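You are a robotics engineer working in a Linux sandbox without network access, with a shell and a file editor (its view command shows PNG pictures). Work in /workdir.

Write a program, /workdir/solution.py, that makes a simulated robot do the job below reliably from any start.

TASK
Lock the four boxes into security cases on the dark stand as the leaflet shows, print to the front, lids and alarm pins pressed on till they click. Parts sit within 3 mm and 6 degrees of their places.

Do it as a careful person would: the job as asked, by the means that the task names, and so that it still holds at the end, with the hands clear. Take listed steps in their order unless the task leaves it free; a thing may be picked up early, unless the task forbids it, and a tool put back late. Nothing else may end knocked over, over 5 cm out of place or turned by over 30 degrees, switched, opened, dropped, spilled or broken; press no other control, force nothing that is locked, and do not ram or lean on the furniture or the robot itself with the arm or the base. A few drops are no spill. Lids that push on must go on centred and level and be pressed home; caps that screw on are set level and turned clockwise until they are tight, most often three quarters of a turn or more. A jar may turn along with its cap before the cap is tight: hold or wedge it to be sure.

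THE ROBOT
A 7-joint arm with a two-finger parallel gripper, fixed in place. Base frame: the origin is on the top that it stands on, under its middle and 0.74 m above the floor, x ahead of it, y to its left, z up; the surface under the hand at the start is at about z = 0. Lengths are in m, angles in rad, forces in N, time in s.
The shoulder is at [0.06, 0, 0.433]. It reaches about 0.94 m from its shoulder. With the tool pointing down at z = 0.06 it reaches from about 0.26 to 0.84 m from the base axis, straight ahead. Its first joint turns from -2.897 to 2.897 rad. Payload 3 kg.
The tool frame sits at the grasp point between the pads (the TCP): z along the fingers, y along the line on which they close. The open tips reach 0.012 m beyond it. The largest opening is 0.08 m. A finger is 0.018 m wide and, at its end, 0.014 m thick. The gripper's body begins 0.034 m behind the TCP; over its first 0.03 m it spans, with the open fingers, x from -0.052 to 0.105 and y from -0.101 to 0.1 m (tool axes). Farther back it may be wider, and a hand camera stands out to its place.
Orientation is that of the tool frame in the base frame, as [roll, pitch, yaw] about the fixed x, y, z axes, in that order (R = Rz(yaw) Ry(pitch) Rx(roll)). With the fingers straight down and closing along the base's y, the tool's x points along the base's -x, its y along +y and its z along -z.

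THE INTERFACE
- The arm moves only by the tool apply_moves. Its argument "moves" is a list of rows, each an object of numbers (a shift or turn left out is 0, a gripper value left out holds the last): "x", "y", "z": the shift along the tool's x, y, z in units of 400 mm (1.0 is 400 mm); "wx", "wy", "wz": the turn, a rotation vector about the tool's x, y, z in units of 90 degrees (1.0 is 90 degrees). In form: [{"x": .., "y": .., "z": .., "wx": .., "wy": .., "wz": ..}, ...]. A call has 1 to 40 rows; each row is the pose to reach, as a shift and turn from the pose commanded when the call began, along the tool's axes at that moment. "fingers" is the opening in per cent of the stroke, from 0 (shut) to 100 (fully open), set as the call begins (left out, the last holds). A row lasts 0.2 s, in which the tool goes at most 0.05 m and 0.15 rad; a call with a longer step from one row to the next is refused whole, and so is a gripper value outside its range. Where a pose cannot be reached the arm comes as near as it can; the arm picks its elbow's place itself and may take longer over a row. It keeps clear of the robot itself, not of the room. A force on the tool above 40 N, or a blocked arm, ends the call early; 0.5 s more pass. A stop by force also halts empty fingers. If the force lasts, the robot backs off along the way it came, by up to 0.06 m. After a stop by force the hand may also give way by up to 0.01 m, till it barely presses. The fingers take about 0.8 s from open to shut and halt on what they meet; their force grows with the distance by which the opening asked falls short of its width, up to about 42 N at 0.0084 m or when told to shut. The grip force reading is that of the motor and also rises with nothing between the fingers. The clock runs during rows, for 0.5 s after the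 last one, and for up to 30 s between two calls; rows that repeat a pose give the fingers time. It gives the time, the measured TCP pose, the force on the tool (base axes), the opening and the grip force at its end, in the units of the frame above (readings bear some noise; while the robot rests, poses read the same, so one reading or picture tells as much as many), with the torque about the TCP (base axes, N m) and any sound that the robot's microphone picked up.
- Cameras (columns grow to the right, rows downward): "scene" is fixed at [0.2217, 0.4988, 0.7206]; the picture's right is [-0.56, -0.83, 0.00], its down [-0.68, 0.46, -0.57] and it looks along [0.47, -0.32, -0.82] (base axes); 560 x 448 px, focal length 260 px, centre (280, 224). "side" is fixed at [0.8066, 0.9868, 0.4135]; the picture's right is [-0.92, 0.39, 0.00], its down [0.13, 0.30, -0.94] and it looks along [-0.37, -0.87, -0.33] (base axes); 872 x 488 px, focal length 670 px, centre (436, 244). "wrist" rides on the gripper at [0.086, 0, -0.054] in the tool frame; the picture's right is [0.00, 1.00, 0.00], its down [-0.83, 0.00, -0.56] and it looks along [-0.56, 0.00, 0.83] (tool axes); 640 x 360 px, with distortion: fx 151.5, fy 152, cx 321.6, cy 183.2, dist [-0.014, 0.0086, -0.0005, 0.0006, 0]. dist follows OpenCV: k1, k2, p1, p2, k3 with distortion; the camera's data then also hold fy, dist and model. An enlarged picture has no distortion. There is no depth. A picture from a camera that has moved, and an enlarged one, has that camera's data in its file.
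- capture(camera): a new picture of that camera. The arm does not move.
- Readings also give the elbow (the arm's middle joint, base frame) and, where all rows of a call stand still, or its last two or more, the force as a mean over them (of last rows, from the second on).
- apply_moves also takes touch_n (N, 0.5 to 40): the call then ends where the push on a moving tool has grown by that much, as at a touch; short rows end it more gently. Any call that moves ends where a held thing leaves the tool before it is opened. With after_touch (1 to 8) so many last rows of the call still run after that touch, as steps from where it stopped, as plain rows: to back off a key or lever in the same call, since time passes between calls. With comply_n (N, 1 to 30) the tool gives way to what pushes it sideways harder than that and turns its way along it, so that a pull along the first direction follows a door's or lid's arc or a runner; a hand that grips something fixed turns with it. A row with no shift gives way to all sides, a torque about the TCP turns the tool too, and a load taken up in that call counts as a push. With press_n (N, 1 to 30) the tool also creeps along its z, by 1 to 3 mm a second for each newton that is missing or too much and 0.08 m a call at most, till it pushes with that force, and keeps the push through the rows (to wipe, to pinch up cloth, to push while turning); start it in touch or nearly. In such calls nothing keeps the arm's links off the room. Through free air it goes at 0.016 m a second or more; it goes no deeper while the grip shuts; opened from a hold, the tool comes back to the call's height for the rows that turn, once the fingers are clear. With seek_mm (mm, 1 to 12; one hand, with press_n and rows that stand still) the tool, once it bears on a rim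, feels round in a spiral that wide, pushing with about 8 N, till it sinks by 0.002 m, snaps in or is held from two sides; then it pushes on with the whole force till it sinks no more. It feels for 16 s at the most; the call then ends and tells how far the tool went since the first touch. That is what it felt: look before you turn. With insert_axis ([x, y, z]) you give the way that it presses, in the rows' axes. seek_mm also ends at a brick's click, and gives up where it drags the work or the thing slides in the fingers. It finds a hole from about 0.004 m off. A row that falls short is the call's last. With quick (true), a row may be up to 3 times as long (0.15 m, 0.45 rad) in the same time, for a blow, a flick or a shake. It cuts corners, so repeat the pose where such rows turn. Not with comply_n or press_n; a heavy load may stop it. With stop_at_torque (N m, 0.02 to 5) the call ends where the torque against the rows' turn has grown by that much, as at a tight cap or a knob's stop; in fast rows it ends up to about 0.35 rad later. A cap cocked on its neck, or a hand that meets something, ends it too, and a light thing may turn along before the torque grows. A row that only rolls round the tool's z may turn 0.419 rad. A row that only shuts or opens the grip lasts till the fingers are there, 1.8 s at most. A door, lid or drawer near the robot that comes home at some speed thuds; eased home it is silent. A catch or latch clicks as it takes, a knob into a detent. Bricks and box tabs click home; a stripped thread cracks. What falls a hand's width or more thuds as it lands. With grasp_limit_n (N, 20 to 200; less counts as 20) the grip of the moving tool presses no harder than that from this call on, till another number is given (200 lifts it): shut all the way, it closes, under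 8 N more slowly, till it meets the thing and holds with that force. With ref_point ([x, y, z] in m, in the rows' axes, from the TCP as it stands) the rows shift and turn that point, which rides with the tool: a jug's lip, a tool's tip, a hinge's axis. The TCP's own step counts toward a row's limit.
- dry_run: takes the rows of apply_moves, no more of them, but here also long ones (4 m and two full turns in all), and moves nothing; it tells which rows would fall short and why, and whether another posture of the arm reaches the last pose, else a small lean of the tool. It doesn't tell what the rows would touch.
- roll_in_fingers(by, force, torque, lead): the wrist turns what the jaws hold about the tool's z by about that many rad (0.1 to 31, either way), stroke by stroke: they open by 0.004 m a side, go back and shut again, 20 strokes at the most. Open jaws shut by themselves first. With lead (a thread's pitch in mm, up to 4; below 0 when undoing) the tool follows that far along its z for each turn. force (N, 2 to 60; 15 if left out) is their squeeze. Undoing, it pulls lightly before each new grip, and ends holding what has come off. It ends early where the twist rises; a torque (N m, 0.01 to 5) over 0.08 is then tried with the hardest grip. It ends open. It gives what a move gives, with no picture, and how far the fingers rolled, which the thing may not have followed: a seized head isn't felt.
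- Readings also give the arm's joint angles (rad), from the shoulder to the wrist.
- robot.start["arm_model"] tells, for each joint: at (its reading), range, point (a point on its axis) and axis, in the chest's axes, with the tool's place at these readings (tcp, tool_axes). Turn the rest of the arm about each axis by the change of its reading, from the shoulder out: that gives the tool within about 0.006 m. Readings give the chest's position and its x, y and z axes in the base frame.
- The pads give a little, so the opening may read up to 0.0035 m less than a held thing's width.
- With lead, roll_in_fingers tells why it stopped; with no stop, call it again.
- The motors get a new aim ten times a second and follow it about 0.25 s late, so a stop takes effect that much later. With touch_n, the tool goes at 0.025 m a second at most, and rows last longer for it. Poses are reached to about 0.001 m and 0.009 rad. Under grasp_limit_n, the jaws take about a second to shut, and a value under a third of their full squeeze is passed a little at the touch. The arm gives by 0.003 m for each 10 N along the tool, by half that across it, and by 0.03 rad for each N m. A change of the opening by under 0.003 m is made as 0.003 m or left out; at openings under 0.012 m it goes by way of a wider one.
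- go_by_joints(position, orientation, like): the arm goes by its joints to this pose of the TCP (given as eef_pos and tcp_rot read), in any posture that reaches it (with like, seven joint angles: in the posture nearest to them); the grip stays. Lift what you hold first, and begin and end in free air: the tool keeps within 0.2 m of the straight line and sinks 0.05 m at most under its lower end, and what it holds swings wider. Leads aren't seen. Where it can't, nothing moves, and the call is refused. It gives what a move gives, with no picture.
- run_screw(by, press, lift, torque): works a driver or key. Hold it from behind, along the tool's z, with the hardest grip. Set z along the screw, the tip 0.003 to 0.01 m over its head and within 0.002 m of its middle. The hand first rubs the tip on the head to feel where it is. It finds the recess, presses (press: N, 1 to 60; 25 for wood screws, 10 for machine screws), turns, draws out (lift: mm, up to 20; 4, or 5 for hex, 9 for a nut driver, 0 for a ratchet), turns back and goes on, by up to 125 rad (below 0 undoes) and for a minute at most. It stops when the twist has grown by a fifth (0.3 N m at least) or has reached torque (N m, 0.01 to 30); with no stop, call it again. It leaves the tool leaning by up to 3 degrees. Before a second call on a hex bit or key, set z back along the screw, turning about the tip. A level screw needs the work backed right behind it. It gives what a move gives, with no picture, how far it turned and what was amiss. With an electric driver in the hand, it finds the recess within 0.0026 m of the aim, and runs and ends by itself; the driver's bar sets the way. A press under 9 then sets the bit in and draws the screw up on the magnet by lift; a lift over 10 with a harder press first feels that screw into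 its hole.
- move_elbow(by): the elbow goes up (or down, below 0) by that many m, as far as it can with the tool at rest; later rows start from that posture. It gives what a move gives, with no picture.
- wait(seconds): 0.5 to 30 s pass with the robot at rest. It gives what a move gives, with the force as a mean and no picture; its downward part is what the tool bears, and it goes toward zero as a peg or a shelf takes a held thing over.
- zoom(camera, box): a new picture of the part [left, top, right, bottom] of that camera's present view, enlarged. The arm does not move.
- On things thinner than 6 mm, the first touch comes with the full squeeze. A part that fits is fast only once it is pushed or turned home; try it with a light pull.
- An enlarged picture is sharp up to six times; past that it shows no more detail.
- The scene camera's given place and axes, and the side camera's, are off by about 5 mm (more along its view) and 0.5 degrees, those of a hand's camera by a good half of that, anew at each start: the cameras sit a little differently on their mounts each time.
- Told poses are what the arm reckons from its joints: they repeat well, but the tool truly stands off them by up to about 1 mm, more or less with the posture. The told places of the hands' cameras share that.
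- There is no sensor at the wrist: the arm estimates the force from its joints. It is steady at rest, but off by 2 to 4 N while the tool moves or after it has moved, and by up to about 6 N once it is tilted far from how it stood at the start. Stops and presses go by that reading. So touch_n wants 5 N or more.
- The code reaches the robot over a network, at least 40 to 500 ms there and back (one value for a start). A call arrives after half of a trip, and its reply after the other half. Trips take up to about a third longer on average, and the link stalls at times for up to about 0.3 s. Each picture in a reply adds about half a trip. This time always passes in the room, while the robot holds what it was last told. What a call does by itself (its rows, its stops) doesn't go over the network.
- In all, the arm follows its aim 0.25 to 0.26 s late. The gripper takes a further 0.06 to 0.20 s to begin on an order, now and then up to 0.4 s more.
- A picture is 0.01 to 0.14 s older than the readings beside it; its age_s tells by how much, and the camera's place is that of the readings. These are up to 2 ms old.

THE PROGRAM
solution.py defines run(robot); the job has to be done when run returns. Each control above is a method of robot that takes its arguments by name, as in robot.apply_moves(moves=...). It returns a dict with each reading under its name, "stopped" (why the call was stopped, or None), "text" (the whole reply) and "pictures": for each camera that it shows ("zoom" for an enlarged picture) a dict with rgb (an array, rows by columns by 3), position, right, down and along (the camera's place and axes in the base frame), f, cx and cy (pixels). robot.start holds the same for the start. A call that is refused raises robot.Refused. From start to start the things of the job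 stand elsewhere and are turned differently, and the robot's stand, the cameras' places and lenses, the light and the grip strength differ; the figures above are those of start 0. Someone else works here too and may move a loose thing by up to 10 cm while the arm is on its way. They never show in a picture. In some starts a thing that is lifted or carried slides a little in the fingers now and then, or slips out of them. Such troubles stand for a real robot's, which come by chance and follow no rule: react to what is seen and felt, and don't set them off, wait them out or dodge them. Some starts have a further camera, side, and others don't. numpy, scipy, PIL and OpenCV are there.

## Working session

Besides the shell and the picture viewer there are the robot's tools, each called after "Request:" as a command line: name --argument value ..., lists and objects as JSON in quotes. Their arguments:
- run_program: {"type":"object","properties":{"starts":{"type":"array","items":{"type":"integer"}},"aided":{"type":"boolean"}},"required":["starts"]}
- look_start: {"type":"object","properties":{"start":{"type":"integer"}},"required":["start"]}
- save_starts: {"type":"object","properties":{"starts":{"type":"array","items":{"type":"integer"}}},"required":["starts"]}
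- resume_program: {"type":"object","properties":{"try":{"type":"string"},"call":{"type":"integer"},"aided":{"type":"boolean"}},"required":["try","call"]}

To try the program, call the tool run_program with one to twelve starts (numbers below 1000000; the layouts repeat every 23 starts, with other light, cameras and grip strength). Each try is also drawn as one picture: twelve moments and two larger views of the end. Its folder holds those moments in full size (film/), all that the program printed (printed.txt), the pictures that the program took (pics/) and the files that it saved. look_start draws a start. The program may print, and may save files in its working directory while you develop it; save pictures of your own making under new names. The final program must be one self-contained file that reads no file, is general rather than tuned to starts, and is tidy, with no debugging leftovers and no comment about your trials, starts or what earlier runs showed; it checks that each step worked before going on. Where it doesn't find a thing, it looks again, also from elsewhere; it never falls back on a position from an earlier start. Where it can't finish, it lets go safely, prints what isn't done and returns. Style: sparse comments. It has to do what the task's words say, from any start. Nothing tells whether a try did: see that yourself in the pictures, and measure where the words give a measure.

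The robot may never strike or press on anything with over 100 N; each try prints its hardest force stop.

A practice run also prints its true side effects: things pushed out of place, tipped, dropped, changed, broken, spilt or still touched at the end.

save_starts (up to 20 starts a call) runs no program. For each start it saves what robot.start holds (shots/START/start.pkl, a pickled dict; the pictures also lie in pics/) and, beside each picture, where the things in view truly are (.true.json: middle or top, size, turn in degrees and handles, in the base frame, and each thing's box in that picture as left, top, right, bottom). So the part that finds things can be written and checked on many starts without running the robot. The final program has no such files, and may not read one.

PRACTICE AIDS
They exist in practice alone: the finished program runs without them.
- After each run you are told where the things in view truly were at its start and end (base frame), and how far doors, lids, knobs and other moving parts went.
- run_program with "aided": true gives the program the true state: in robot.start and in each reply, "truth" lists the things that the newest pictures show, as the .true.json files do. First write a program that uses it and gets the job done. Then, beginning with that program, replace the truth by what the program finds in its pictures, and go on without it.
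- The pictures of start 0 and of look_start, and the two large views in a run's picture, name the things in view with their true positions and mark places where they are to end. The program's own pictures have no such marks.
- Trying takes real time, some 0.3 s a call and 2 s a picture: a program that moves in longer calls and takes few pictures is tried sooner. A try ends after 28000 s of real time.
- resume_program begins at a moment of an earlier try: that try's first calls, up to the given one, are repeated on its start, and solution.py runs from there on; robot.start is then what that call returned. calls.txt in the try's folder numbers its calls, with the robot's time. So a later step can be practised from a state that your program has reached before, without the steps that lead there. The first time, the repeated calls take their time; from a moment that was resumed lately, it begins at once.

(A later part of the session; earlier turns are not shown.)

Request:
run_program --starts '[232,236,238,240,241,242,245,246,249,250,252,267]'

```text
start 232: the program ran to its end; ended at 1045 s after 394 calls; force stops 0; side effects: none; picture: runs/040_start232/film.png
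truly, at the start (base frame, m): security case stand middle [0.406, -0.212, 0.013], turned -170.0 degrees; tall security case middle [0.773, -0.277, 0.055], turned -174.0 degrees; face serum box middle [0.195, -0.325, 0.049], turned -180.0 degrees; tall security case middle [0.648, -0.29, 0.055], turned -174.0 degrees; face serum box middle [0.095, -0.325, 0.049], turned -180.0 degrees; wide security case middle [0.764, -0.198, 0.039], turned -174.0 degrees; whitening strips box middle [0.195, -0.245, 0.033], turned -180.0 degrees; wide security case middle [0.64, -0.21, 0.039], turned -174.0 degrees; whitening strips box middle [0.095, -0.245, 0.033], turned -180.0 degrees; short case lid middle [0.472, -0.435, 0.016], turned -180.0 degrees; alarm pin middle [0.07, -0.18, 0.03], turned 180.0 degrees; short case lid middle [0.347, -0.436, 0.016], turned -180.0 degrees; alarm pin middle [0.12, -0.18, 0.03], turned -180.0 degrees; long case lid middle [0.472, -0.355, 0.016], turned -180.0 degrees; alarm pin middle [0.17, -0.18, 0.03], turned -180.0 degrees; long case lid middle [0.347, -0.356, 0.016], turned -180.0 degrees
truly, at the end (base frame, m): security case stand middle [0.406, -0.212, 0.013], turned -170.0 degrees; tall security case middle [0.472, -0.241, 0.059], turned -169.0 degrees; face serum box middle [0.483, -0.238, 0.057], turned -168.0 degrees; tall security case middle [0.348, -0.263, 0.059], turned -169.0 degrees; face serum box middle [0.359, -0.262, 0.057], turned -169.0 degrees; wide security case middle [0.458, -0.162, 0.043], turned -170.0 degrees; whitening strips box middle [0.346, -0.182, 0.041], turned -170.0 degrees; wide security case middle [0.335, -0.184, 0.043], turned -170.0 degrees; whitening strips box middle [0.468, -0.159,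 0.041], turned -169.0 degrees; short case lid middle [0.348, -0.263, 0.114], turned -169.0 degrees; alarm pin middle [0.447, -0.245, 0.117], turned -129.0 degrees; short case lid middle [0.472, -0.241, 0.114], turned -169.0 degrees; alarm pin middle [0.324, -0.268, 0.117], turned -170.0 degrees; long case lid middle [0.335, -0.184, 0.082], turned -170.0 degrees; alarm pin middle [0.294, -0.191, 0.084], turned -88.0 degrees; long case lid middle [0.458, -0.162, 0.082], turned -170.0 degrees
the part slipped out of the fingers
the part slipped out of the fingers
the part slipped out of the fingers
All four boxes are locked in their cases.

start 236: the program ran to its end; ended at 567 s after 292 calls; force stops 0; side effects: none; picture: runs/040_start236/film.png
truly, at the start (base frame, m): security case stand middle [0.47, 0.201, 0.013], turned -143.0 degrees; tall security case middle [0.784, 0.374, 0.055], turned -135.0 degrees; face serum box middle [0.403, -0.057, 0.049], turned -135.0 degrees; tall security case middle [0.696, 0.286, 0.055], turned -135.0 degrees; face serum box middle [0.332, -0.127, 0.049], turned -135.0 degrees; wide security case middle [0.728, 0.43, 0.039], turned -135.0 degrees; whitening strips box middle [0.346, 0.0, 0.033], turned -135.0 degrees; wide security case middle [0.639, 0.342, 0.039], turned -135.0 degrees; whitening strips box middle [0.276, -0.071, 0.033], turned -135.0 degrees; short case lid middle [0.686, 0.069, 0.016], turned -140.0 degrees; alarm pin middle [0.212, -0.042, 0.03], turned -135.0 degrees; short case lid middle [0.59, -0.012, 0.016], turned -140.0 degrees; alarm pin middle [0.247, -0.007, 0.03], turned -135.0 degrees; long case lid middle [0.634, 0.13, 0.016], turned -140.0 degrees; alarm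 pin middle [0.283, 0.028, 0.03], turned -135.0 degrees; long case lid middle [0.538, 0.05, 0.016], turned -140.0 degrees
truly, at the end (base frame, m): security case stand middle [0.47, 0.201, 0.013], turned -143.0 degrees; tall security case middle [0.541, 0.203, 0.059], turned -143.0 degrees; face serum box middle [0.45, 0.137, 0.057], turned -143.0 degrees; tall security case middle [0.44, 0.13, 0.059], turned -143.0 degrees; face serum box middle [0.55, 0.209, 0.057], turned -143.0 degrees; wide security case middle [0.492, 0.268, 0.043], turned -144.0 degrees; whitening strips box middle [0.402, 0.2, 0.041], turned -144.0 degrees; wide security case middle [0.393, 0.193, 0.043], turned -143.0 degrees; whitening strips box middle [0.502, 0.275, 0.041], turned -144.0 degrees; short case lid middle [0.44, 0.13, 0.114], turned -143.0 degrees; alarm pin middle [0.459, 0.244, 0.085], turned 77.0 degrees; short case lid middle [0.541, 0.203, 0.114], turned -143.0 degrees; alarm pin middle [0.521, 0.188, 0.117], turned -143.0 degrees; long case lid middle [0.393, 0.193, 0.082], turned -143.0 degrees; alarm pin middle [0.42, 0.115, 0.116], turned -123.0 degrees; long case lid middle [0.492, 0.268, 0.082], turned -144.0 degrees
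All four boxes are locked in their cases.

start 238: the program ran to its end; ended at 591 s after 306 calls; force stops 0; side effects: none; picture: runs/040_start238/film.png
truly, at the start (base frame, m): security case stand middle [0.412, -0.198, 0.013], turned 168.0 degrees; tall security case middle [0.769, -0.29, 0.055], turned 180.0 degrees; face serum box middle [0.195, -0.325, 0.049], turned -180.0 degrees; tall security case middle [0.644, -0.29, 0.055], turned 180.0 degrees; face serum box middle [0.095, -0.325, 0.049], turned -180.0 degrees; wide security case middle [0.769, -0.21, 0.039], turned 180.0 degrees; whitening strips box middle [0.195, -0.245, 0.033], turned -180.0 degrees; wide security case middle [0.644, -0.21, 0.039], turned 180.0 degrees; whitening strips box middle [0.095, -0.245, 0.033], turned -180.0 degrees; short case lid middle [0.453, -0.429, 0.016], turned 178.0 degrees; alarm pin middle [0.07, -0.18, 0.03], turned 180.0 degrees; short case lid middle [0.328, -0.425, 0.016], turned 178.0 degrees; alarm pin middle [0.12, -0.18, 0.03], turned -180.0 degrees; long case lid middle [0.456, -0.349, 0.016], turned 178.0 degrees; alarm pin middle [0.17, -0.18, 0.03], turned -180.0 degrees; long case lid middle [0.331, -0.345, 0.016], turned 178.0 degrees
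truly, at the end (base frame, m): security case stand middle [0.412, -0.198, 0.013], turned 168.0 degrees; tall security case middle [0.461, -0.25, 0.059], turned 167.0 degrees; face serum box middle [0.35, -0.225, 0.057], turned 168.0 degrees; tall security case middle [0.34, -0.222, 0.059], turned 168.0 degrees; face serum box middle [0.472, -0.252, 0.057], turned 168.0 degrees; wide security case middle [0.478, -0.171, 0.043], turned 167.0 degrees; whitening strips box middle [0.366, -0.146, 0.041], turned 168.0 degrees; wide security case middle [0.357, -0.144, 0.043], turned 167.0 degrees; whitening strips box middle [0.489, -0.173, 0.041], turned 167.0 degrees; short case lid middle [0.34, -0.222, 0.114], turned 168.0 degrees; alarm pin middle [0.315, -0.217, 0.117], turned -112.0 degrees; short case lid middle [0.461, -0.25, 0.114], turned 167.0 degrees; alarm pin middle [0.437, -0.245, 0.117], turned -153.0 degrees; long case lid middle [0.478, -0.171, 0.082], turned 167.0 degrees; alarm pin middle [0.317, -0.135, 0.084], turned -93.0 degrees; long case lid middle [0.357, -0.144, 0.082], turned 167.0 degrees
All four boxes are locked in their cases.

start 240: the program ran to its end; ended at 636 s after 293 calls; force stops 0; side effects: none; picture: runs/040_start240/film.png
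truly, at the start (base frame, m): security case stand middle [0.463, 0.178, 0.013], turned -139.0 degrees; tall security case middle [0.783, 0.357, 0.055], turned -140.0 degrees; face serum box middle [0.403, -0.057, 0.049], turned -135.0 degrees; tall security case middle [0.687, 0.276, 0.055], turned -140.0 degrees; face serum box middle [0.332, -0.127, 0.049], turned -135.0 degrees; wide security case middle [0.731, 0.418, 0.039], turned -140.0 degrees; whitening strips box middle [0.346, 0.0, 0.033], turned -135.0 degrees; wide security case middle [0.636, 0.337, 0.039], turned -140.0 degrees; whitening strips box middle [0.276, -0.071, 0.033], turned -135.0 degrees; short case lid middle [0.685, 0.068, 0.016], turned -141.0 degrees; alarm pin middle [0.212, -0.042, 0.03], turned -135.0 degrees; short case lid middle [0.588, -0.01, 0.016], turned -141.0 degrees; alarm pin middle [0.247, -0.007, 0.03], turned -135.0 degrees; long case lid middle [0.635, 0.131, 0.016], turned -141.0 degrees; alarm pin middle [0.283, 0.028, 0.03], turned -135.0 degrees; long case lid middle [0.538, 0.052, 0.016], turned -141.0 degrees
truly, at the end (base frame, m): security case stand middle [0.463, 0.178, 0.013], turned -139.0 degrees; tall security case middle [0.533, 0.187, 0.059], turned -139.0 degrees; face serum box middle [0.449, 0.112, 0.057], turned -139.0 degrees; tall security case middle [0.439, 0.105, 0.059], turned -139.0 degrees; face serum box middle [0.542, 0.194, 0.057], turned -139.0 degrees; wide security case middle [0.48, 0.247, 0.043], turned -139.0 degrees; whitening strips box middle [0.395, 0.172, 0.041], turned -139.0 degrees; wide security case middle [0.386, 0.165, 0.043], turned -139.0 degrees; whitening strips box middle [0.49, 0.254, 0.041], turned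 -139.0 degrees; short case lid middle [0.439, 0.105, 0.114], turned -139.0 degrees; alarm pin middle [0.514, 0.171, 0.117], turned -119.0 degrees; short case lid middle [0.533, 0.187, 0.114], turned -139.0 degrees; alarm pin middle [0.42, 0.088, 0.117], turned -119.0 degrees; long case lid middle [0.386, 0.165, 0.082], turned -138.0 degrees; alarm pin middle [0.45, 0.22, 0.084], turned -59.0 degrees; long case lid middle [0.48, 0.247, 0.082], turned -139.0 degrees
All four boxes are locked in their cases.

start 241: the program ran to its end; ended at 567 s after 289 calls; force stops 0; side effects: none; picture: runs/040_start241/film.png
truly, at the start (base frame, m): security case stand middle [0.421, -0.204, 0.013], turned 171.0 degrees; tall security case middle [0.768, -0.295, 0.055], turned -179.0 degrees; face serum box middle [0.195, -0.325, 0.049], turned -180.0 degrees; tall security case middle [0.643, -0.298, 0.055], turned -179.0 degrees; face serum box middle [0.095, -0.325, 0.049], turned -180.0 degrees; wide security case middle [0.766, -0.215, 0.039], turned -179.0 degrees; whitening strips box middle [0.195, -0.245, 0.033], turned -180.0 degrees; wide security case middle [0.641, -0.218, 0.039], turned -179.0 degrees; whitening strips box middle [0.095, -0.245, 0.033], turned -180.0 degrees; short case lid middle [0.498, -0.429, 0.016], turned -180.0 degrees; alarm pin middle [0.07, -0.18, 0.03], turned 180.0 degrees; short case lid middle [0.373, -0.429, 0.016], turned -180.0 degrees; alarm pin middle [0.12, -0.18, 0.03], turned -180.0 degrees; long case lid middle [0.498, -0.349, 0.016], turned -180.0 degrees; alarm pin middle [0.17, -0.18, 0.03], turned -180.0 degrees; long case lid middle [0.373, -0.349, 0.016], turned -180.0 degrees
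truly, at the end (base frame, m): security case stand middle [0.421, -0.204, 0.013], turned 171.0 degrees; tall security case middle [0.473, -0.253, 0.059], turned 171.0 degrees; face serum box middle [0.36, -0.235, 0.057], turned 171.0 degrees; tall security case middle [0.349, -0.233, 0.059], turned 171.0 degrees; face serum box middle [0.484, -0.254, 0.057], turned 170.0 degrees; wide security case middle [0.485, -0.173, 0.043], turned 171.0 degrees; whitening strips box middle [0.373, -0.155, 0.041], turned 171.0 degrees; wide security case middle [0.362, -0.154, 0.043], turned 171.0 degrees; whitening strips box middle [0.495, -0.175, 0.041], turned 171.0 degrees; short case lid middle [0.349, -0.233, 0.114], turned 171.0 degrees; alarm pin middle [0.324, -0.23, 0.117], turned -129.0 degrees; short case lid middle [0.473, -0.253, 0.114], turned 171.0 degrees; alarm pin middle [0.449, -0.249, 0.117], turned -149.0 degrees; long case lid middle [0.485, -0.173, 0.082], turned 171.0 degrees; alarm pin middle [0.322, -0.148, 0.084], turned -88.0 degrees; long case lid middle [0.362, -0.154, 0.082], turned 171.0 degrees
All four boxes are locked in their cases.

start 242: the program ran to its end; ended at 574 s after 275 calls; force stops 0; side effects: none; picture: runs/040_start242/film.png
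truly, at the start (base frame, m): security case stand middle [0.422, -0.202, 0.013], turned 163.0 degrees; tall security case middle [0.769, -0.29, 0.055], turned 180.0 degrees; face serum box middle [0.199, -0.325, 0.049], turned 180.0 degrees; tall security case middle [0.644, -0.29, 0.055], turned 180.0 degrees; face serum box middle [0.099, -0.324, 0.049], turned 180.0 degrees; wide security case middle [0.769, -0.21, 0.039], turned 180.0 degrees; whitening strips box middle [0.199, -0.245, 0.033], turned 180.0 degrees; wide security case middle [0.644, -0.21, 0.039], turned 180.0 degrees; whitening strips box middle [0.099, -0.244, 0.033], turned 180.0 degrees; short case lid middle [0.479, -0.445, 0.016], turned -180.0 degrees; alarm pin middle [0.074, -0.179, 0.03], turned 180.0 degrees; short case lid middle [0.354, -0.445, 0.016], turned -180.0 degrees; alarm pin middle [0.124, -0.179, 0.03], turned 180.0 degrees; long case lid middle [0.479, -0.365, 0.016], turned -180.0 degrees; alarm pin middle [0.174, -0.179, 0.03], turned 180.0 degrees; long case lid middle [0.354, -0.365, 0.016], turned -180.0 degrees
truly, at the end (base frame, m): security case stand middle [0.422, -0.202, 0.013], turned 163.0 degrees; tall security case middle [0.467, -0.257, 0.059], turned 163.0 degrees; face serum box middle [0.477, -0.26, 0.057], turned 162.0 degrees; tall security case middle [0.347, -0.221, 0.059], turned 163.0 degrees; face serum box middle [0.358, -0.224, 0.057], turned 161.0 degrees; wide security case middle [0.491, -0.181, 0.043], turned 163.0 degrees; whitening strips box middle [0.381, -0.148, 0.041], turned 162.0 degrees; wide security case middle [0.37, -0.145, 0.043], turned 163.0 degrees; whitening strips box middle [0.503, -0.184, 0.041], turned 163.0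 degrees; short case lid middle [0.347, -0.221, 0.114], turned 163.0 degrees; alarm pin middle [0.331, -0.133, 0.085], turned -77.0 degrees; short case lid middle [0.467, -0.257, 0.114], turned 164.0 degrees; alarm pin middle [0.323, -0.214, 0.117], turned -158.0 degrees; long case lid middle [0.37, -0.145, 0.082], turned 163.0 degrees; alarm pin middle [0.452, -0.169, 0.084], turned -77.0 degrees; long case lid middle [0.491, -0.181, 0.082], turned 163.0 degrees
All four boxes are locked in their cases.

start 245: the program ran to its end; ended at 621 s after 307 calls; force stops 0; side effects: none; picture: runs/040_start245/film.png
truly, at the start (base frame, m): security case stand middle [0.359, -0.228, 0.013], turned -178.0 degrees; tall security case middle [0.716, -0.302, 0.055], turned -178.0 degrees; face serum box middle [0.145, -0.325, 0.049], turned -180.0 degrees; tall security case middle [0.591, -0.306, 0.055], turned -178.0 degrees; face serum box middle [0.045, -0.325, 0.049], turned -180.0 degrees; wide security case middle [0.713, -0.222, 0.039], turned -178.0 degrees; whitening strips box middle [0.145, -0.245, 0.033], turned -180.0 degrees; wide security case middle [0.588, -0.226, 0.039], turned -178.0 degrees; whitening strips box middle [0.045, -0.245, 0.033], turned -180.0 degrees; short case lid middle [0.441, -0.442, 0.016], turned 178.0 degrees; alarm pin middle [0.02, -0.18, 0.03], turned 180.0 degrees; short case lid middle [0.316, -0.438, 0.016], turned 178.0 degrees; alarm pin middle [0.07, -0.18, 0.03], turned -180.0 degrees; long case lid middle [0.443, -0.362, 0.016], turned 178.0 degrees; alarm pin middle [0.12, -0.18, 0.03], turned -180.0 degrees; long case lid middle [0.318, -0.358, 0.016], turned 178.0 degrees
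truly, at the end (base frame, m): security case stand middle [0.359, -0.228, 0.013], turned -178.0 degrees; tall security case middle [0.294, -0.269, 0.059], turned -178.0 degrees; face serum box middle [0.304, -0.269, 0.057], turned -178.0 degrees; tall security case middle [0.42, -0.267, 0.059], turned -178.0 degrees; face serum box middle [0.431, -0.266, 0.057], turned -178.0 degrees; wide security case middle [0.416, -0.185, 0.043], turned -178.0 degrees; whitening strips box middle [0.304, -0.191, 0.041], turned -178.0 degrees; wide security case middle [0.293, -0.189, 0.043], turned -178.0 degrees; whitening strips box middle [0.427, -0.185, 0.041], turned -179.0 degrees; short case lid middle [0.294, -0.269, 0.114], turned -178.0 degrees; alarm pin middle [0.395, -0.267, 0.117], turned -133.0 degrees; short case lid middle [0.42, -0.267, 0.114], turned -178.0 degrees; alarm pin middle [0.252, -0.191, 0.085], turned -58.0 degrees; long case lid middle [0.293, -0.189, 0.082], turned -178.0 degrees; alarm pin middle [0.269, -0.27, 0.116], turned -151.0 degrees; long case lid middle [0.416, -0.185, 0.082], turned -178.0 degrees
All four boxes are locked in their cases.

start 246: the program ran to its end; ended at 550 s after 276 calls; force stops 0; side effects: none; picture: runs/040_start246/film.png
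truly, at the start (base frame, m): security case stand middle [0.458, 0.187, 0.013], turned -134.0 degrees; tall security case middle [0.784, 0.374, 0.055], turned -135.0 degrees; face serum box middle [0.403, -0.057, 0.049], turned -135.0 degrees; tall security case middle [0.696, 0.286, 0.055], turned -135.0 degrees; face serum box middle [0.332, -0.127, 0.049], turned -135.0 degrees; wide security case middle [0.728, 0.43, 0.039], turned -135.0 degrees; whitening strips box middle [0.346, 0.0, 0.033], turned -135.0 degrees; wide security case middle [0.639, 0.342, 0.039], turned -135.0 degrees; whitening strips box middle [0.276, -0.071, 0.033], turned -135.0 degrees; short case lid middle [0.697, 0.078, 0.016], turned -134.0 degrees; alarm pin middle [0.212, -0.042, 0.03], turned -135.0 degrees; short case lid middle [0.61, -0.011, 0.016], turned -134.0 degrees; alarm pin middle [0.247, -0.007, 0.03], turned -135.0 degrees; long case lid middle [0.64, 0.134, 0.016], turned -134.0 degrees; alarm pin middle [0.283, 0.028, 0.03], turned -135.0 degrees; long case lid middle [0.552, 0.045, 0.016], turned -134.0 degrees
truly, at the end (base frame, m): security case stand middle [0.458, 0.187, 0.013], turned -134.0 degrees; tall security case middle [0.529, 0.202, 0.059], turned -134.0 degrees; face serum box middle [0.448, 0.12, 0.057], turned -134.0 degrees; tall security case middle [0.441, 0.112, 0.059], turned -134.0 degrees; face serum box middle [0.537, 0.209, 0.057], turned -134.0 degrees; wide security case middle [0.471, 0.257, 0.043], turned -134.0 degrees; whitening strips box middle [0.391, 0.176, 0.041], turned -135.0 degrees; wide security case middle [0.383, 0.167, 0.043], turned -134.0 degrees; whitening strips box middle [0.48, 0.266, 0.041], turned -134.0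 degrees; short case lid middle [0.529, 0.202, 0.114], turned -134.0 degrees; alarm pin middle [0.443, 0.228, 0.085], turned 66.0 degrees; short case lid middle [0.441, 0.112, 0.114], turned -134.0 degrees; alarm pin middle [0.511, 0.184, 0.117], turned -115.0 degrees; long case lid middle [0.383, 0.167, 0.082], turned -134.0 degrees; alarm pin middle [0.423, 0.094, 0.116], turned -134.0 degrees; long case lid middle [0.471, 0.257, 0.082], turned -134.0 degrees
All four boxes are locked in their cases.

start 249: the program ran to its end; ended at 627 s after 290 calls; force stops 0; side effects: none; picture: runs/040_start249/film.png
truly, at the start (base frame, m): security case stand middle [0.463, 0.194, 0.013], turned -138.0 degrees; tall security case middle [0.783, 0.36, 0.055], turned -139.0 degrees; face serum box middle [0.403, -0.057, 0.049], turned -135.0 degrees; tall security case middle [0.689, 0.277, 0.055], turned -139.0 degrees; face serum box middle [0.332, -0.127, 0.049], turned -135.0 degrees; wide security case middle [0.73, 0.42, 0.039], turned -139.0 degrees; whitening strips box middle [0.346, 0.0, 0.033], turned -135.0 degrees; wide security case middle [0.636, 0.337, 0.039], turned -139.0 degrees; whitening strips box middle [0.276, -0.071, 0.033], turned -135.0 degrees; short case lid middle [0.685, 0.07, 0.016], turned -133.0 degrees; alarm pin middle [0.212, -0.042, 0.03], turned -135.0 degrees; short case lid middle [0.599, -0.021, 0.016], turned -133.0 degrees; alarm pin middle [0.247, -0.007, 0.03], turned -135.0 degrees; long case lid middle [0.627, 0.124, 0.016], turned -133.0 degrees; alarm pin middle [0.283, 0.028, 0.03], turned -135.0 degrees; long case lid middle [0.541, 0.034, 0.016], turned -133.0 degrees
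truly, at the end (base frame, m): security case stand middle [0.463, 0.194, 0.013], turned -138.0 degrees; tall security case middle [0.533, 0.203, 0.059], turned -138.0 degrees; face serum box middle [0.448, 0.127, 0.057], turned -138.0 degrees; tall security case middle [0.44, 0.12, 0.059], turned -138.0 degrees; face serum box middle [0.541, 0.21, 0.057], turned -138.0 degrees; wide security case middle [0.48, 0.263, 0.043], turned -138.0 degrees; whitening strips box middle [0.396, 0.188, 0.041], turned -139.0 degrees; wide security case middle [0.387, 0.18, 0.043], turned -139.0 degrees; whitening strips box middle [0.488, 0.27, 0.041], turned -138.0 degrees; short case lid middle [0.44, 0.12, 0.114], turned -138.0 degrees; alarm pin middle [0.449, 0.236, 0.085], turned 82.0 degrees; short case lid middle [0.533, 0.203, 0.114], turned -138.0 degrees; alarm pin middle [0.514, 0.187, 0.117], turned -138.0 degrees; long case lid middle [0.48, 0.263, 0.082], turned -138.0 degrees; alarm pin middle [0.422, 0.103, 0.116], turned -118.0 degrees; long case lid middle [0.387, 0.18, 0.082], turned -139.0 degrees
All four boxes are locked in their cases.

start 250: the program ran to its end; ended at 666 s after 292 calls; force stops 0; side effects: none; picture: runs/040_start250/film.png
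truly, at the start (base frame, m): security case stand middle [0.365, -0.186, 0.013], turned -174.0 degrees; tall security case middle [0.719, -0.29, 0.055], turned 180.0 degrees; face serum box middle [0.154, -0.331, 0.049], turned -178.0 degrees; tall security case middle [0.594, -0.29, 0.055], turned 180.0 degrees; face serum box middle [0.054, -0.335, 0.049], turned -178.0 degrees; wide security case middle [0.719, -0.21, 0.039], turned 180.0 degrees; whitening strips box middle [0.152, -0.251, 0.033], turned -178.0 degrees; wide security case middle [0.594, -0.21, 0.039], turned 180.0 degrees; whitening strips box middle [0.052, -0.255, 0.033], turned -178.0 degrees; short case lid middle [0.432, -0.426, 0.016], turned 176.0 degrees; alarm pin middle [0.024, -0.191, 0.03], turned -178.0 degrees; short case lid middle [0.308, -0.416, 0.016], turned 176.0 degrees; alarm pin middle [0.074, -0.189, 0.03], turned -178.0 degrees; long case lid middle [0.439, -0.346, 0.016], turned 176.0 degrees; alarm pin middle [0.124, -0.187, 0.03], turned -178.0 degrees; long case lid middle [0.314, -0.336, 0.016], turned 176.0 degrees
truly, at the end (base frame, m): security case stand middle [0.365, -0.186, 0.013], turned -174.0 degrees; tall security case middle [0.427, -0.22, 0.059], turned -174.0 degrees; face serum box middle [0.314, -0.232, 0.057], turned -173.0 degrees; tall security case middle [0.304, -0.233, 0.059], turned -173.0 degrees; face serum box middle [0.438, -0.22, 0.057], turned -174.0 degrees; wide security case middle [0.419, -0.14, 0.043], turned -174.0 degrees; whitening strips box middle [0.306, -0.152, 0.041], turned -175.0 degrees; wide security case middle [0.295, -0.153, 0.043], turned -174.0 degrees; whitening strips box middle [0.432, -0.139, 0.041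], turned -174.0 degrees; short case lid middle [0.427, -0.22, 0.114], turned -174.0 degrees; alarm pin middle [0.379, -0.144, 0.085], turned -53.0 degrees; short case lid middle [0.303, -0.233, 0.114], turned -173.0 degrees; alarm pin middle [0.402, -0.223, 0.117], turned -134.0 degrees; long case lid middle [0.295, -0.153, 0.082], turned -174.0 degrees; alarm pin middle [0.279, -0.236, 0.116], turned -153.0 degrees; long case lid middle [0.419, -0.14, 0.082], turned -175.0 degrees
All four boxes are locked in their cases.

start 252: the program ran to its end; ended at 621 s after 327 calls; force stops 0; side effects: none; picture: runs/040_start252/film.png
truly, at the start (base frame, m): security case stand middle [0.37, -0.218, 0.013], turned 175.0 degrees; tall security case middle [0.719, -0.29, 0.055], turned 180.0 degrees; face serum box middle [0.151, -0.324, 0.049], turned -176.0 degrees; tall security case middle [0.594, -0.29, 0.055], turned 180.0 degrees; face serum box middle [0.051, -0.33, 0.049], turned -176.0 degrees; wide security case middle [0.719, -0.21, 0.039], turned 180.0 degrees; whitening strips box middle [0.146, -0.244, 0.033], turned -176.0 degrees; wide security case middle [0.594, -0.21, 0.039], turned 180.0 degrees; whitening strips box middle [0.046, -0.25, 0.033], turned -176.0 degrees; short case lid middle [0.429, -0.445, 0.016], turned -180.0 degrees; alarm pin middle [0.017, -0.187, 0.03], turned -176.0 degrees; short case lid middle [0.304, -0.445, 0.016], turned -180.0 degrees; alarm pin middle [0.067, -0.184, 0.03], turned -176.0 degrees; long case lid middle [0.429, -0.365, 0.016], turned -180.0 degrees; alarm pin middle [0.117, -0.181, 0.03], turned -176.0 degrees; long case lid middle [0.304, -0.365, 0.016], turned -180.0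 degrees
truly, at the end (base frame, m): security case stand middle [0.37, -0.218, 0.013], turned 175.0 degrees; tall security case middle [0.426, -0.262, 0.059], turned 175.0 degrees; face serum box middle [0.312, -0.253, 0.057], turned 176.0 degrees; tall security case middle [0.301, -0.252, 0.059], turned 175.0 degrees; face serum box middle [0.436, -0.262, 0.057], turned 175.0 degrees; wide security case middle [0.433, -0.183, 0.043], turned 176.0 degrees; whitening strips box middle [0.319, -0.175, 0.041], turned 176.0 degrees; wide security case middle [0.308, -0.173, 0.043], turned 176.0 degrees; whitening strips box middle [0.443, -0.183, 0.041], turned 176.0 degrees; short case lid middle [0.301, -0.252, 0.114], turned 175.0 degrees; alarm pin middle [0.401, -0.26, 0.117], turned -125.0 degrees; short case lid middle [0.426, -0.262, 0.114], turned 175.0 degrees; alarm pin middle [0.276, -0.25, 0.117], turned -145.0 degrees; long case lid middle [0.433, -0.183, 0.082], turned 176.0 degrees; alarm pin middle [0.267, -0.17, 0.084], turned -85.0 degrees; long case lid middle [0.308, -0.173, 0.082], turned 176.0 degrees
All four boxes are locked in their cases.

start 267: the program ran to its end; ended at 695 s after 331 calls; force stops 0; side effects: none; picture: runs/040_start267/film.png
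truly, at the start (base frame, m): security case stand middle [0.195, 0.458, 0.013], turned -93.0 degrees; tall security case middle [0.29, 0.819, 0.055], turned -90.0 degrees; face serum box middle [0.325, 0.245, 0.049], turned -90.0 degrees; tall security case middle [0.29, 0.694, 0.055], turned -90.0 degrees; face serum box middle [0.325, 0.145, 0.049], turned -90.0 degrees; wide security case middle [0.21, 0.819, 0.039], turned -90.0 degrees; whitening strips box middle [0.245, 0.245, 0.033], turned -90.0 degrees; wide security case middle [0.21, 0.694, 0.039], turned -90.0 degrees; whitening strips box middle [0.245, 0.145, 0.033], turned -90.0 degrees; short case lid middle [0.429, 0.519, 0.016], turned -100.0 degrees; alarm pin middle [0.18, 0.12, 0.03], turned -90.0 degrees; short case lid middle [0.407, 0.396, 0.016], turned -100.0 degrees; alarm pin middle [0.18, 0.17, 0.03], turned -90.0 degrees; long case lid middle [0.35, 0.533, 0.016], turned -100.0 degrees; alarm pin middle [0.18, 0.22, 0.03], turned -90.0 degrees; long case lid middle [0.328, 0.41, 0.016], turned -100.0 degrees
truly, at the end (base frame, m): security case stand middle [0.195, 0.458, 0.013], turned -93.0 degrees; tall security case middle [0.238, 0.515, 0.059], turned -92.0 degrees; face serum box middle [0.231, 0.402, 0.057], turned -92.0 degrees; tall security case middle [0.231, 0.391, 0.059], turned -93.0 degrees; face serum box middle [0.238, 0.526, 0.057], turned -93.0 degrees; wide security case middle [0.158, 0.52, 0.043], turned -93.0 degrees; whitening strips box middle [0.152, 0.407, 0.041], turned -94.0 degrees; wide security case middle [0.151, 0.394, 0.043], turned -94.0 degrees; whitening strips box middle [0.158, 0.531, 0.041], turned -93.0 degrees; short case lid middle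 [0.231, 0.391, 0.114], turned -92.0 degrees; alarm pin middle [0.23, 0.366, 0.117], turned -33.0 degrees; short case lid middle [0.238, 0.515, 0.114], turned -92.0 degrees; alarm pin middle [0.237, 0.49, 0.117], turned -52.0 degrees; long case lid middle [0.151, 0.394, 0.082], turned -94.0 degrees; alarm pin middle [0.156, 0.479, 0.084], turned 7.0 degrees; long case lid middle [0.158, 0.52, 0.082], turned -93.0 degrees
the fingers missed the wide lid
All four boxes are locked in their cases.
```

```bash
cd /workdir; ls; cat dev/build.sh; cat dev/sum.sh; wc -l src/p*.py
```

```text
bak
dev
pics
runs
shots
solution.py
src
start0
tmp
#!/bin/bash
# build.sh final | dev [extra files]
cd /workdir
if [ "$1" = final ]; then cat src/p*.py > solution.py; else shift; cat src/p*.py dev/harness.py "$@" > solution.py; fi
python3 -c "import ast;ast.parse(open('solution.py').read())" && wc -l solution.py
#!/bin/bash
# sum.sh RUN : events only
for r in "$@"; do echo "=== $r"; grep -n 'PRINT\|HUNT\|EXTRA\|REFUSED\|^pick\|^regrasp\|^push_home\|^search_round\|^review\|^correction' /workdir/runs/$r/log.txt | sed "s/'stops so far[^']*',\? \?//; s/'hardest press[^']*',\? \?//" | grep -v "EXTRA None \['heard: snap',\? \?\]\|EXTRA None \[\]" | sed 's/; commanded pose is now the measured one//; s/ tcp \[.*\] x \[[^]]*\]//' | cut -c1-${W:-150} | head -${N:-70}; done
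   135 src/p1_geometry.py
   183 src/p2_things.py
   138 src/p3_arm.py
    92 src/p4_grips.py
   181 src/p5_sight.py
   194 src/p6_hunt.py
   183 src/p7_motion.py
   377 src/p8_scene.py
   481 src/p9_job.py
  1964 total
```

```bash
cd /workdir; dev/sum.sh 040_start267 2>&1 | head -80
```

```text
=== 040_start267
69:review 
102:pick wide case cost 1.75
121:pick wide case cost 1.12
141:pick wide lid cost 0.13 ASIDE up [0. 0. 1.] at [214. 717.  23.]
159:pick tall case cost 0.72
181:pick tall case cost 0.04
201:pick tall box cost 0.30
220:pick tall box cost 0.08
239:pick wide box cost 0.37
259:pick wide box cost 1.46
282:pick wide lid cost 0.21
304:pick wide lid cost 0.05
313:PRINT the fingers missed the wide lid
317:search_round wide lid [214. 717.   0.]
330:  HUNT [47, 48, 49] wide lid 0.80 at [244. 772.  29.] up [-0.    0.01  1.  ] ceil 0.045 cpu 31
333:  HUNT [47, 48, 49, 50, 51] wide lid 0.79 at [244. 772.  29.] up [-0.   -0.01  1.  ] ceil 0.030 cpu 22
337:review 
366:regrasp wide lid direct inf
368:pick wide lid cost 0.77 ASIDE up [0. 0. 1.] at [510.   8.   7.]
382:  #215 EXTRA stopped in row 6: the force on the tool changed by as much as was asked; the commanded pose now lies on the row's line, as far along 
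389:pick wide lid cost 0.12
414:pick tall lid cost 0.56
437:pick tall lid cost 0.66
460:pick pin cost 1.37
483:pick pin cost 0.81
505:pick pin cost 0.40
528:pick pin cost 0.36
551:PRINT All four boxes are locked in their cases.
553:correction [-1.7 -2.5 -3.9 -1.7  5.4  0. ]
```

```bash
cd /workdir; sed -n 135,160p runs/040_start267/log.txt | cut -c1-260; echo ......; sed -n 278,392p runs/040_start267/log.txt | cut -c1-260
```

```text
  #47 t117 n3 z80.0   [-0.5 -0.1 -0.1 -3.9 -1.2  6.2] F [ 1. -1. -1.] w33.4 10
  #48 t118 n1 z80.0 o46  [-0.5 -0.2 -0.1 -3.9 -1.1 -4.8] F [-0. -1. -0.] w46.5
  #49 t119 n3 z120.0   [-0.3 -0.3 -0.7 -3.9 -1.1 -4.8] F [ 1.  0. -3.] w46.5
  see[22] wide case 0.72 [-0.  -0.3 -0.2 -2.3  4.2  1.5] f376 [151.7 405.3   6.8] -92.8
  (put cpu 2.1)
== advance after call 50
pick wide lid cost 0.13 tcp [ 8.  0. 14.] x [ 1. -0.  0.] ASIDE up [0. 0. 1.] at [214. 717.  23.]
  #51 t127 swing [328. 413.  81.] [ 1.   0.6  0.   2.3 -0.1  0.2 -0.4] dq 0.01 w46.5
  see[23] wide lid 0.69 [ 0.6  1.7 -0.6 -0.  -0.9 -2.8] f425 [330.2 420.6  11.4] -99.8
  #53 t128 n3 z45.4 o46  [-0.2 -0.1 -0.2  0.8  0.3  4.6] F [-0.  0.  1.] w46.5
  #54 t130 n5 z25.4   [ 0.1  0.1  0.2  2.8 -0.   4.6] F [ 0.  1. -0.] w46.5 9
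  #55 t132 n1 z25.4 o0  [ 0.1 -0.   0.1  2.6 -1.2 -3.4] F [-1.  1. -1.] w33.4
put 
  #56 t134 n7 z148.4   [-0.2 -0.  -0.3  0.6 -0.9 -3.4] F [-1.  0. -2.] w33.4
  #57 t137 swing [205. 717. 147.] [ 1.3  0.9  0.1  1.4 -0.1  0.8  1.4] dq 0.01 w33.4
  #58 t139 n5 z62.0   [-0.2 -0.4  0.5  0.4  0.   0.8] F [-0. -1.  0.] w33.4
  held[24] wide lid 0.61 [ 0.3 -0.1  0.9  0.  -0.7 -0.2] True
  see[24] case tray 0.76 [ 0.4 -0.2 -0.7  0.1 -0.7  1. ] f269 [248.4 756.9  -0.7] -89.9
  #60 t141 n2 z53.3   [ 0.2 -0.5 -0.2 -0.9 -0.6  0.1] F [0. 0. 0.] w33.4
  #61 t143 n7 z35.3   [ 0.  -0.   1.3  1.1 -2.6  0.1] F [-1.  1.  2.] w33.4 8
  #62 t144 n1 z35.3 o46  [ 0.1 -0.1  0.3  1.1 -2.6  0.1] F [-0.  0. -0.] w46.5
  #63 t145 n3 z75.3   [-0.4 -0.6 -0.5  1.1 -0.6  0.1] F [-1. -0. -1.] w46.5
  see[25] wide lid 0.74 [-0.4 -0.2 -0.5 -0.1 -0.9  2.8] f394 [213.8 717.1  21.8] -179.7
== advance after call 64
pick tall case cost 0.72 tcp [ 16.  -0. 104.] x [ 0.93  0.   -0.36]
  #65 t157 n5 z153.3   [ 0.3  0.2 -0.3  1.1 -2.6  0.1] F [-1.  1. -1.] w46.5
......
  #155 t310 n3 z132.5   [ 0.4  0.   0.3  0.7 -1.2  3.2] F [ 0. -0. -3.] w80.0
  see[43] wide box 0.91 [ 0.   0.2  0.9  2.  -1.3  5. ] f603 [158.4 531.4  11.9] -92.6
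  (put cpu 2.3)
== advance after call 156
pick wide lid cost 0.21 tcp [-16.  -0.  16.] x [ 0.97 -0.    0.24]
  #157 t313 swing [353. 560. 158.] [ 1.   0.7  0.1  1.7 -0.1  1.  -0.2] dq 0.01 w80.0
  #158 t315 n5 z87.8 o46  [-0.1  0.3 -0.   0.1 -1.7 -1.7] F [ 0.  1. -1.] w46.0
  see[44] wide lid 0.70 [ 0.1  2.  -0.   0.  -0.1  4. ] f405 [352.  543.5  12. ] -99.5
  #160 t316 n3 z47.8 o46  [ 0.1  0.6  0.7  0.2 -1.7 -5.7] F [-1. -0. -1.] w46.0
  #161 t318 n5 z27.8   [ 0.2 -0.3 -0.   0.2 -1.7 -5.7] F [ 0.  1. -0.] w46.0 9
  #162 t319 n1 z27.8 o0  [ 0.2 -0.3 -0.  -1.8 -1.4  3.3] F [-1.  1. -0.] w33.4
put 
  #163 t321 n7 z165.8   [-0.3 -0.2 -0.1 -1.8 -1.4  3.3] F [-1.  0. -2.] w33.4
  #164 t323 swing [152. 422. 149.] [ 1.3  0.3  0.1  2.4 -0.1  0.6 -0.1] dq 0.04 w33.4
  #165 t324 n3 z124.3   [ 0.1 -0.2 -0.2 -0.9  2.5  0.9] F [-0. -0. -0.] w33.4
  held[45] wide lid 0.78 [-0.1 -0.   0.7 -2.7 -3.9  9.2] True
  see[45] stand 0.73 [ 1.   0.2  0.3 -0.1  0.2  2.3] f223 [194.7 458.5  -1. ] -92.9
  see[45] wide case 0.00 [ 0. -0.  0.  0.  0.  0.] f223 [152.  405.1   6.8] -92.9
  #167 t326 n2 z116.3   [ 0.8  0.4  0.4  2.8  2.7 -0.9] F [ 0.  0. -0.] w33.4
  #168 t328 n7 z96.3   [ 0.1  0.  -0.1  2.8  2.7 -0.9] F [-0.  0. -0.] w33.4 8
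  #169 EXTRA None ['heard: snap']
  #169 t330 n3 z88.3   [ 0.2  0.7  5.4 -0.2  2.8 -2.9] F [-1. -3. 14.] w33.4
  #170 t331 n2 z94.3   [-0.   0.  -0.2  1.7  1.7 -2.7] F [ 0.  0. -2.] w33.4
  #171 t332 n1 z94.3 o46  [-0.   0.1 -0.2  1.7  1.7 -2.7] F [1. 0. 0.] w46.5
  #172 t333 n3 z134.3   [-0.3  0.1 -0.1  3.7 -0.5 -1.1] F [ 0.  1. -2.] w46.5
== advance after call 172
pick wide lid cost 0.05 tcp [ 0.  0. 14.] x [ 1. -0. -0.]
  #173 t335 n2 z152.3   [-0.2 -0.6 -0.4  1.7  0.8 -1.4] F [-1.  1. -2.] w46.5
  #174 t337 swing [214. 717. 121.] [ 1.3  1.   0.1  1.3 -0.1  0.8  1.4] dq 0.0 w46.5
  see[46] wide lid 0.76 [ 0.1  0.1 -0.  -0.  -1.2  0.6] f461 [213.7 717.   21.8] -179.7
  #176 t339 n4 z55.8 o46  [ 0.4  0.4 -0.1  2.2 -3.9  0.4] F [-0.  0.  1.] w46.5
  #177 t341 n5 z35.8   [ 0.6  0.2  0.7  2.2 -3.9  0.4] F [-0. -1.  0.] w46.5 9
  #178 t342 n1 z35.8 o0  [ 0.5  0.2  0.4  2.2 -3.9  0.4] F [-0. -1.  0.] w0.0
  #179 t343 n1 z35.8 o46  [ 0.5  0.2  0.4  2.2 -3.9  0.4] F [-0. -1.  0.] w46.0
  #180 t344 n3 z65.8   [ 0.2  0.  -0.4 -1.   1.1 -0.6] F [-0.  1. -2.] w46.0
PRINT the fingers missed the wide lid
  #181 t345 n1 z65.8   [ 0.3  0.1 -0.  -1.   1.1 -0.6] F [-0.  1. -2.] w46.0
== advance after call 181
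  #182 t347 n6 z177.1   [ 0.2  0.  -0.3 -1.   1.1 -0.6] F [-0.  0. -2.] w46.0
search_round wide lid [214. 717.   0.]
  #183 t349 swing [251. 717. 242.] [ 1.   0.9  0.4  1.2 -0.   1.2  1.3] dq 0.01 w46.0
  #185 t354 swing [249. 657. 234.] [ 1.   0.6  0.3  1.8 -0.   0.6 -0.8] dq 0.03 w46.0
  #187 t358 swing [333. 717. 211.] [ 0.9  1.3  0.6  0.7 -0.2  1.4 -1.9] dq 0.03 w46.0
  see[47] stand 0.81 [-0.7 -0.7 -0.   0.5  0.1 -1.5] f284 [194.  459.3  -1.1] -92.9
  see[48] stand 0.74 [-0.5  0.2 -0.2 -0.4  0.  -1.4] f243 [194.9 459.   -1.2] -92.9
  see[49] stand 0.71 [-1.  -0.1 -0.  -0.2  0.1 -1.3] f310 [194.6 459.5  -1. ] -92.9
  see[47] case tray 0.81 [ 0.3  0.4  0.1  0.1 -0.  -1.2] f284 [248.8 756.6  -0.5] -90.0
  see[48] case tray 0.82 [ 0.6  1.1 -0.4  0.   0.  -0.4] f243 [249.4 756.3  -1.1] -89.9
  see[49] case tray 0.87 [-0.1  1.1 -0.3 -0.  -0.1  0.4] f310 [249.5 756.9  -1. ] -89.9
  see[47] lid tray 0.88 [-0.2 -0.3 -0.2 -0.1 -0.  -1.8] f284 [376.7 465.3  -0.2] -100.0
  see[48] lid tray 0.92 [ 1.4  1.3 -0.  -0.  -0.  -0.3] f243 [377.9 463.4  -0. ] -99.9
  see[49] lid tray 0.81 [-1.8  1.5 -0.1  0.  -0.  -0.8] f310 [378.7 466.5  -0.1] -99.9
  HUNT [47, 48, 49] wide lid 0.80 at [244. 772.  29.] up [-0.    0.01  1.  ] ceil 0.045 cpu 31
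  #189 t390 swing [202. 754. 248.] [ 1.5  0.8 -0.2  1.4 -0.2  0.8 -2.1] dq 0.02 w46.0
  #191 t395 swing [234. 703. 240.] [ 1.2  0.7  0.2  1.6 -0.1  0.7 -0.2] dq 0.01 w46.0
  HUNT [47, 48, 49, 50, 51] wide lid 0.79 at [244. 772.  29.] up [-0.   -0.01  1.  ] ceil 0.030 cpu 22
  (search_round cpu 62.2)
== advance after call 192
  #193 t419 n2 z241.4   [ 0.1  0.   0.6  2.  -1.6 -0.5] F [-0. -1. -1.] w46.0
review 
  #194 t424 swing [376. 483. 260.] [0.5 0.5 0.4 1.8 0.2 1.2 0.8] dq 0.01 w46.0
  see[52] stand 0.80 [ 0.2  0.4 -1.   4.2  1.1 24.9] f424 [194.5 458.7  -1. ] -93.0
  see[52] stand 0.39 [ -2.8 -11.9  -0.8  -3.7  -2.5 -70.2] f424 [198.  460.6  -0.8] -88.5
  see[52] stand 0.26 [ 8.3 -9.4 -0.1  0.1 -1.9 73.4] f424 [198.9 457.2  -0.1] -100.2
  see[52] wide case 0.83 [ 0.3  0.  -0.4  0.2  0.1  2.1] f424 [158.3 530.4   7.8] -92.8
  see[52] wide case 0.69 [-0.7  0.2 -0.2 -0.2 -0.1  0.4] f424 [151.9 406.1   7.8] -93.1
  see[52] tall case 0.80 [ 0.  -0.3 -0.3  0.1 -0.1  0.9] f424 [237.6 526.6   7.5] -93.1
  see[52] tall case 0.78 [ 0.  -0.2 -0.4  0.1  0.2 -6. ] f424 [231.3 401.7   7.4] -93.1
  see[53] leaflet 0.38 [-9.5 10.5  0.2 -0.2 -1.  44.7] f172 [468.3 241.8   0.2] -83.8
  see[53] leaflet 0.89 [-4.6  2.5 -1.7 -1.1  1.5 -6. ] f172 [480.9 352.2  -1.7] -90.1
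  see[53] leaflet 0.27 [ 7.4 -2.2  0.   0.1  0.2 -3.2] f172 [379.7 276.4   0. ] -93.4
  see[54] leaflet 0.48 [  5.1  11.6   0.7   0.2   0.5 -51.1] f164 [470.3 247.3   0.7] -89.3
  see[54] leaflet 0.27 [ 6.7 -1.  -0.1 -0.   0.2 -7.5] f164 [381.1 277.   -0.1] -93.7
  see[54] leaflet 0.87 [-4.6 -1.3 -1.7 -1.1  1.5 -5.6] f164 [481.  352.3  -1.7] -90.1
  see[56] box tray 0.91 [ 0.3  0.1 -1.4 -4.5  4.4 22.7] f410 [284.5 195.4  -1.4] -90.0
  see[56] box tray 0.45 [  6.5  -6.3   0.7   0.8   0.5 -77.3] f410 [287.1 204.3   0.7] -85.8
  see[56] pin 0.93 [-0.2  0.2 -0.  -0.  -0.   0. ] f410 [179.8 270.6  36.9] -90.0
  see[56] pin 0.92 [-0.5  0.5 -0.   0.   0.   0. ] f410 [179.9 220.8  36.9] -90.0
  see[56] pin 0.89 [-0.7  0.6 -0.1  0.   0.   0. ] f410 [180.  171.   36.9] -90.0
  see[56] pin 0.86 [-0.8  0.9 -0.1  0.   0.  -0. ] f410 [180.1 121.1  36.9] -90.0
  see[57] case tray 0.87 [ 0.2  4.3 -0.4  2.2  1.6 24.7] f587 [249.5 756.5  -0.4] -90.0
  see[58] lid tray 0.78 [-0.3  0.3 -1.1  2.5 -4.7 28.4] f536 [377.9 463.8  -1.1] -100.0
  see[58] lid tray 0.28 [ 3.5 -9.8  0.7  0.  -0.1 73.9] f536 [387.1 468.    0.7] -107.3
  see[58] tall lid 0.85 [-0.9 -0.5  0.1  0.   0.   1.5] f536 [430.1 530.3  12.2] -100.0
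  see[58] tall lid 0.88 [-0.9 -0.5 -0.   0.   0.1  1.5] f536 [408.5 407.4  12. ] -100.0
  see[59] wide lid 0.87 [ 0.1 -0.6 -0.1 -0.2  0.2  3.3] f601 [244.  772.6  22.2] 169.6
  (review cpu 6.0)
== advance after call 202
regrasp wide lid direct inf
  (regrasp cpu 14.4)
pick wide lid cost 0.77 tcp [ 8.  1. 17.] x [-0.99  0.01  0.13] ASIDE up [0. 0. 1.] at [510.   8.   7.]
  #203 t449 swing [236. 774.  81.] [ 1.3  1.3  0.1  0.9 -0.3  0.9 -1.5] dq 0.03 w46.0
  see[60] wide lid 0.72 [-1.9  0.2 -0.   0.  -0.1 -0.9] f412 [245.8 772.   23.2] 169.6
  #205 t450 n2 z70.4 o46  [ 0.1 -0.4 -0.  -3.5  2.6 -0.4] F [-1.  1. -0.] w46.0
  #206 t452 n7 z40.5   [-0.4 -0.6  0.7 -3.5  2.6  1.6] F [-0.  0.  0.] w46.0 9
  #207 t453 n1 z40.5 o0  [-0.4 -0.6  0.6 -3.5  2.6  1.6] F [-0. -0.  1.] w33.6
put 
  #208 t461 n6 z148.5   [ 0.6 -0.5  0.4 -1.5  2.2 -0.1] F [ 1.  0. -2.] w33.6
  #209 t463 swing [337. 698. 493.] [ 1.6  0.3 -0.4  1.9  0.4 -0.  -1.4] dq 0.02 w33.6
  #210 t466 swing [275. 159.  66.] [ 1.4  0.5 -0.5  2.8 -0.1  0.3 -0.6] dq 0.02 w33.6
  #211 t470 swing [504.  15. 132.] [ 0.4  0.4 -0.3  2.6  0.1  0.1 -2.3] dq 0.07 w33.6
  #212 t472 n5 z47.0   [-0.6  0.3 -0.2 -0.5 -5.2 -2.9] F [-0.  0. -0.] w33.6
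  held[61] wide lid 0.69 [-0.9 -0.5  2.9 -0.2 -0.1  0.9] True
  #214 t473 n2 z41.0   [-0.3 -0.  -0.2 -0.5 -5.1 -3.8] F [-0.  0. -2.] w33.6
  #215 EXTRA stopped in row 6: the force on the tool changed by as much as was asked; the commanded pose now lies on the row's line, as far along as the tool got ["stopped in row 6: the force on the tool changed by as much as was asked; the commanded pose now 
  #215 t475 n6 z23.0  FAIL [-0.2  0.2  2.8 -0.5 -5.1 -3.8] F [-1.  0. -0.] w33.6 8
  #216 t476 n1 z25.8 o46  [ 0.  0.  0. -0.  0.  0.] F [-1. -0. -1.] w46.5
  #217 t477 n3 z65.8   [-0.2 -0.1  0.3  0.  -0.   0. ] F [-2.  0. -1.] w46.5
  see[62] wide lid 0.81 [  0.1   0.3  -0.1   0.    1.8 -12. ] f420 [510.1   8.3   6.9] 131.3
  (put cpu 6.7)
== advance after call 218
pick wide lid cost 0.12 tcp [ 0.  0. 16.] x [ 0.97 -0.   -0.24]
  #219 t485 n3 z98.8   [ 0.2  0.4 -0.1  0.   0.   0. ] F [-1.  0. -2.] w46.5
  #220 t488 swing [357. -42.  57.] [ 0.3  0.6 -0.3  2.8  0.1 -0.1 -0.9] dq 0.03 w46.5
  #221 t491 swing [511.   9.  93.] [ 0.5  0.6 -0.4  2.6  0.2 -0.1  0.9] dq 0.06 w46.5
```

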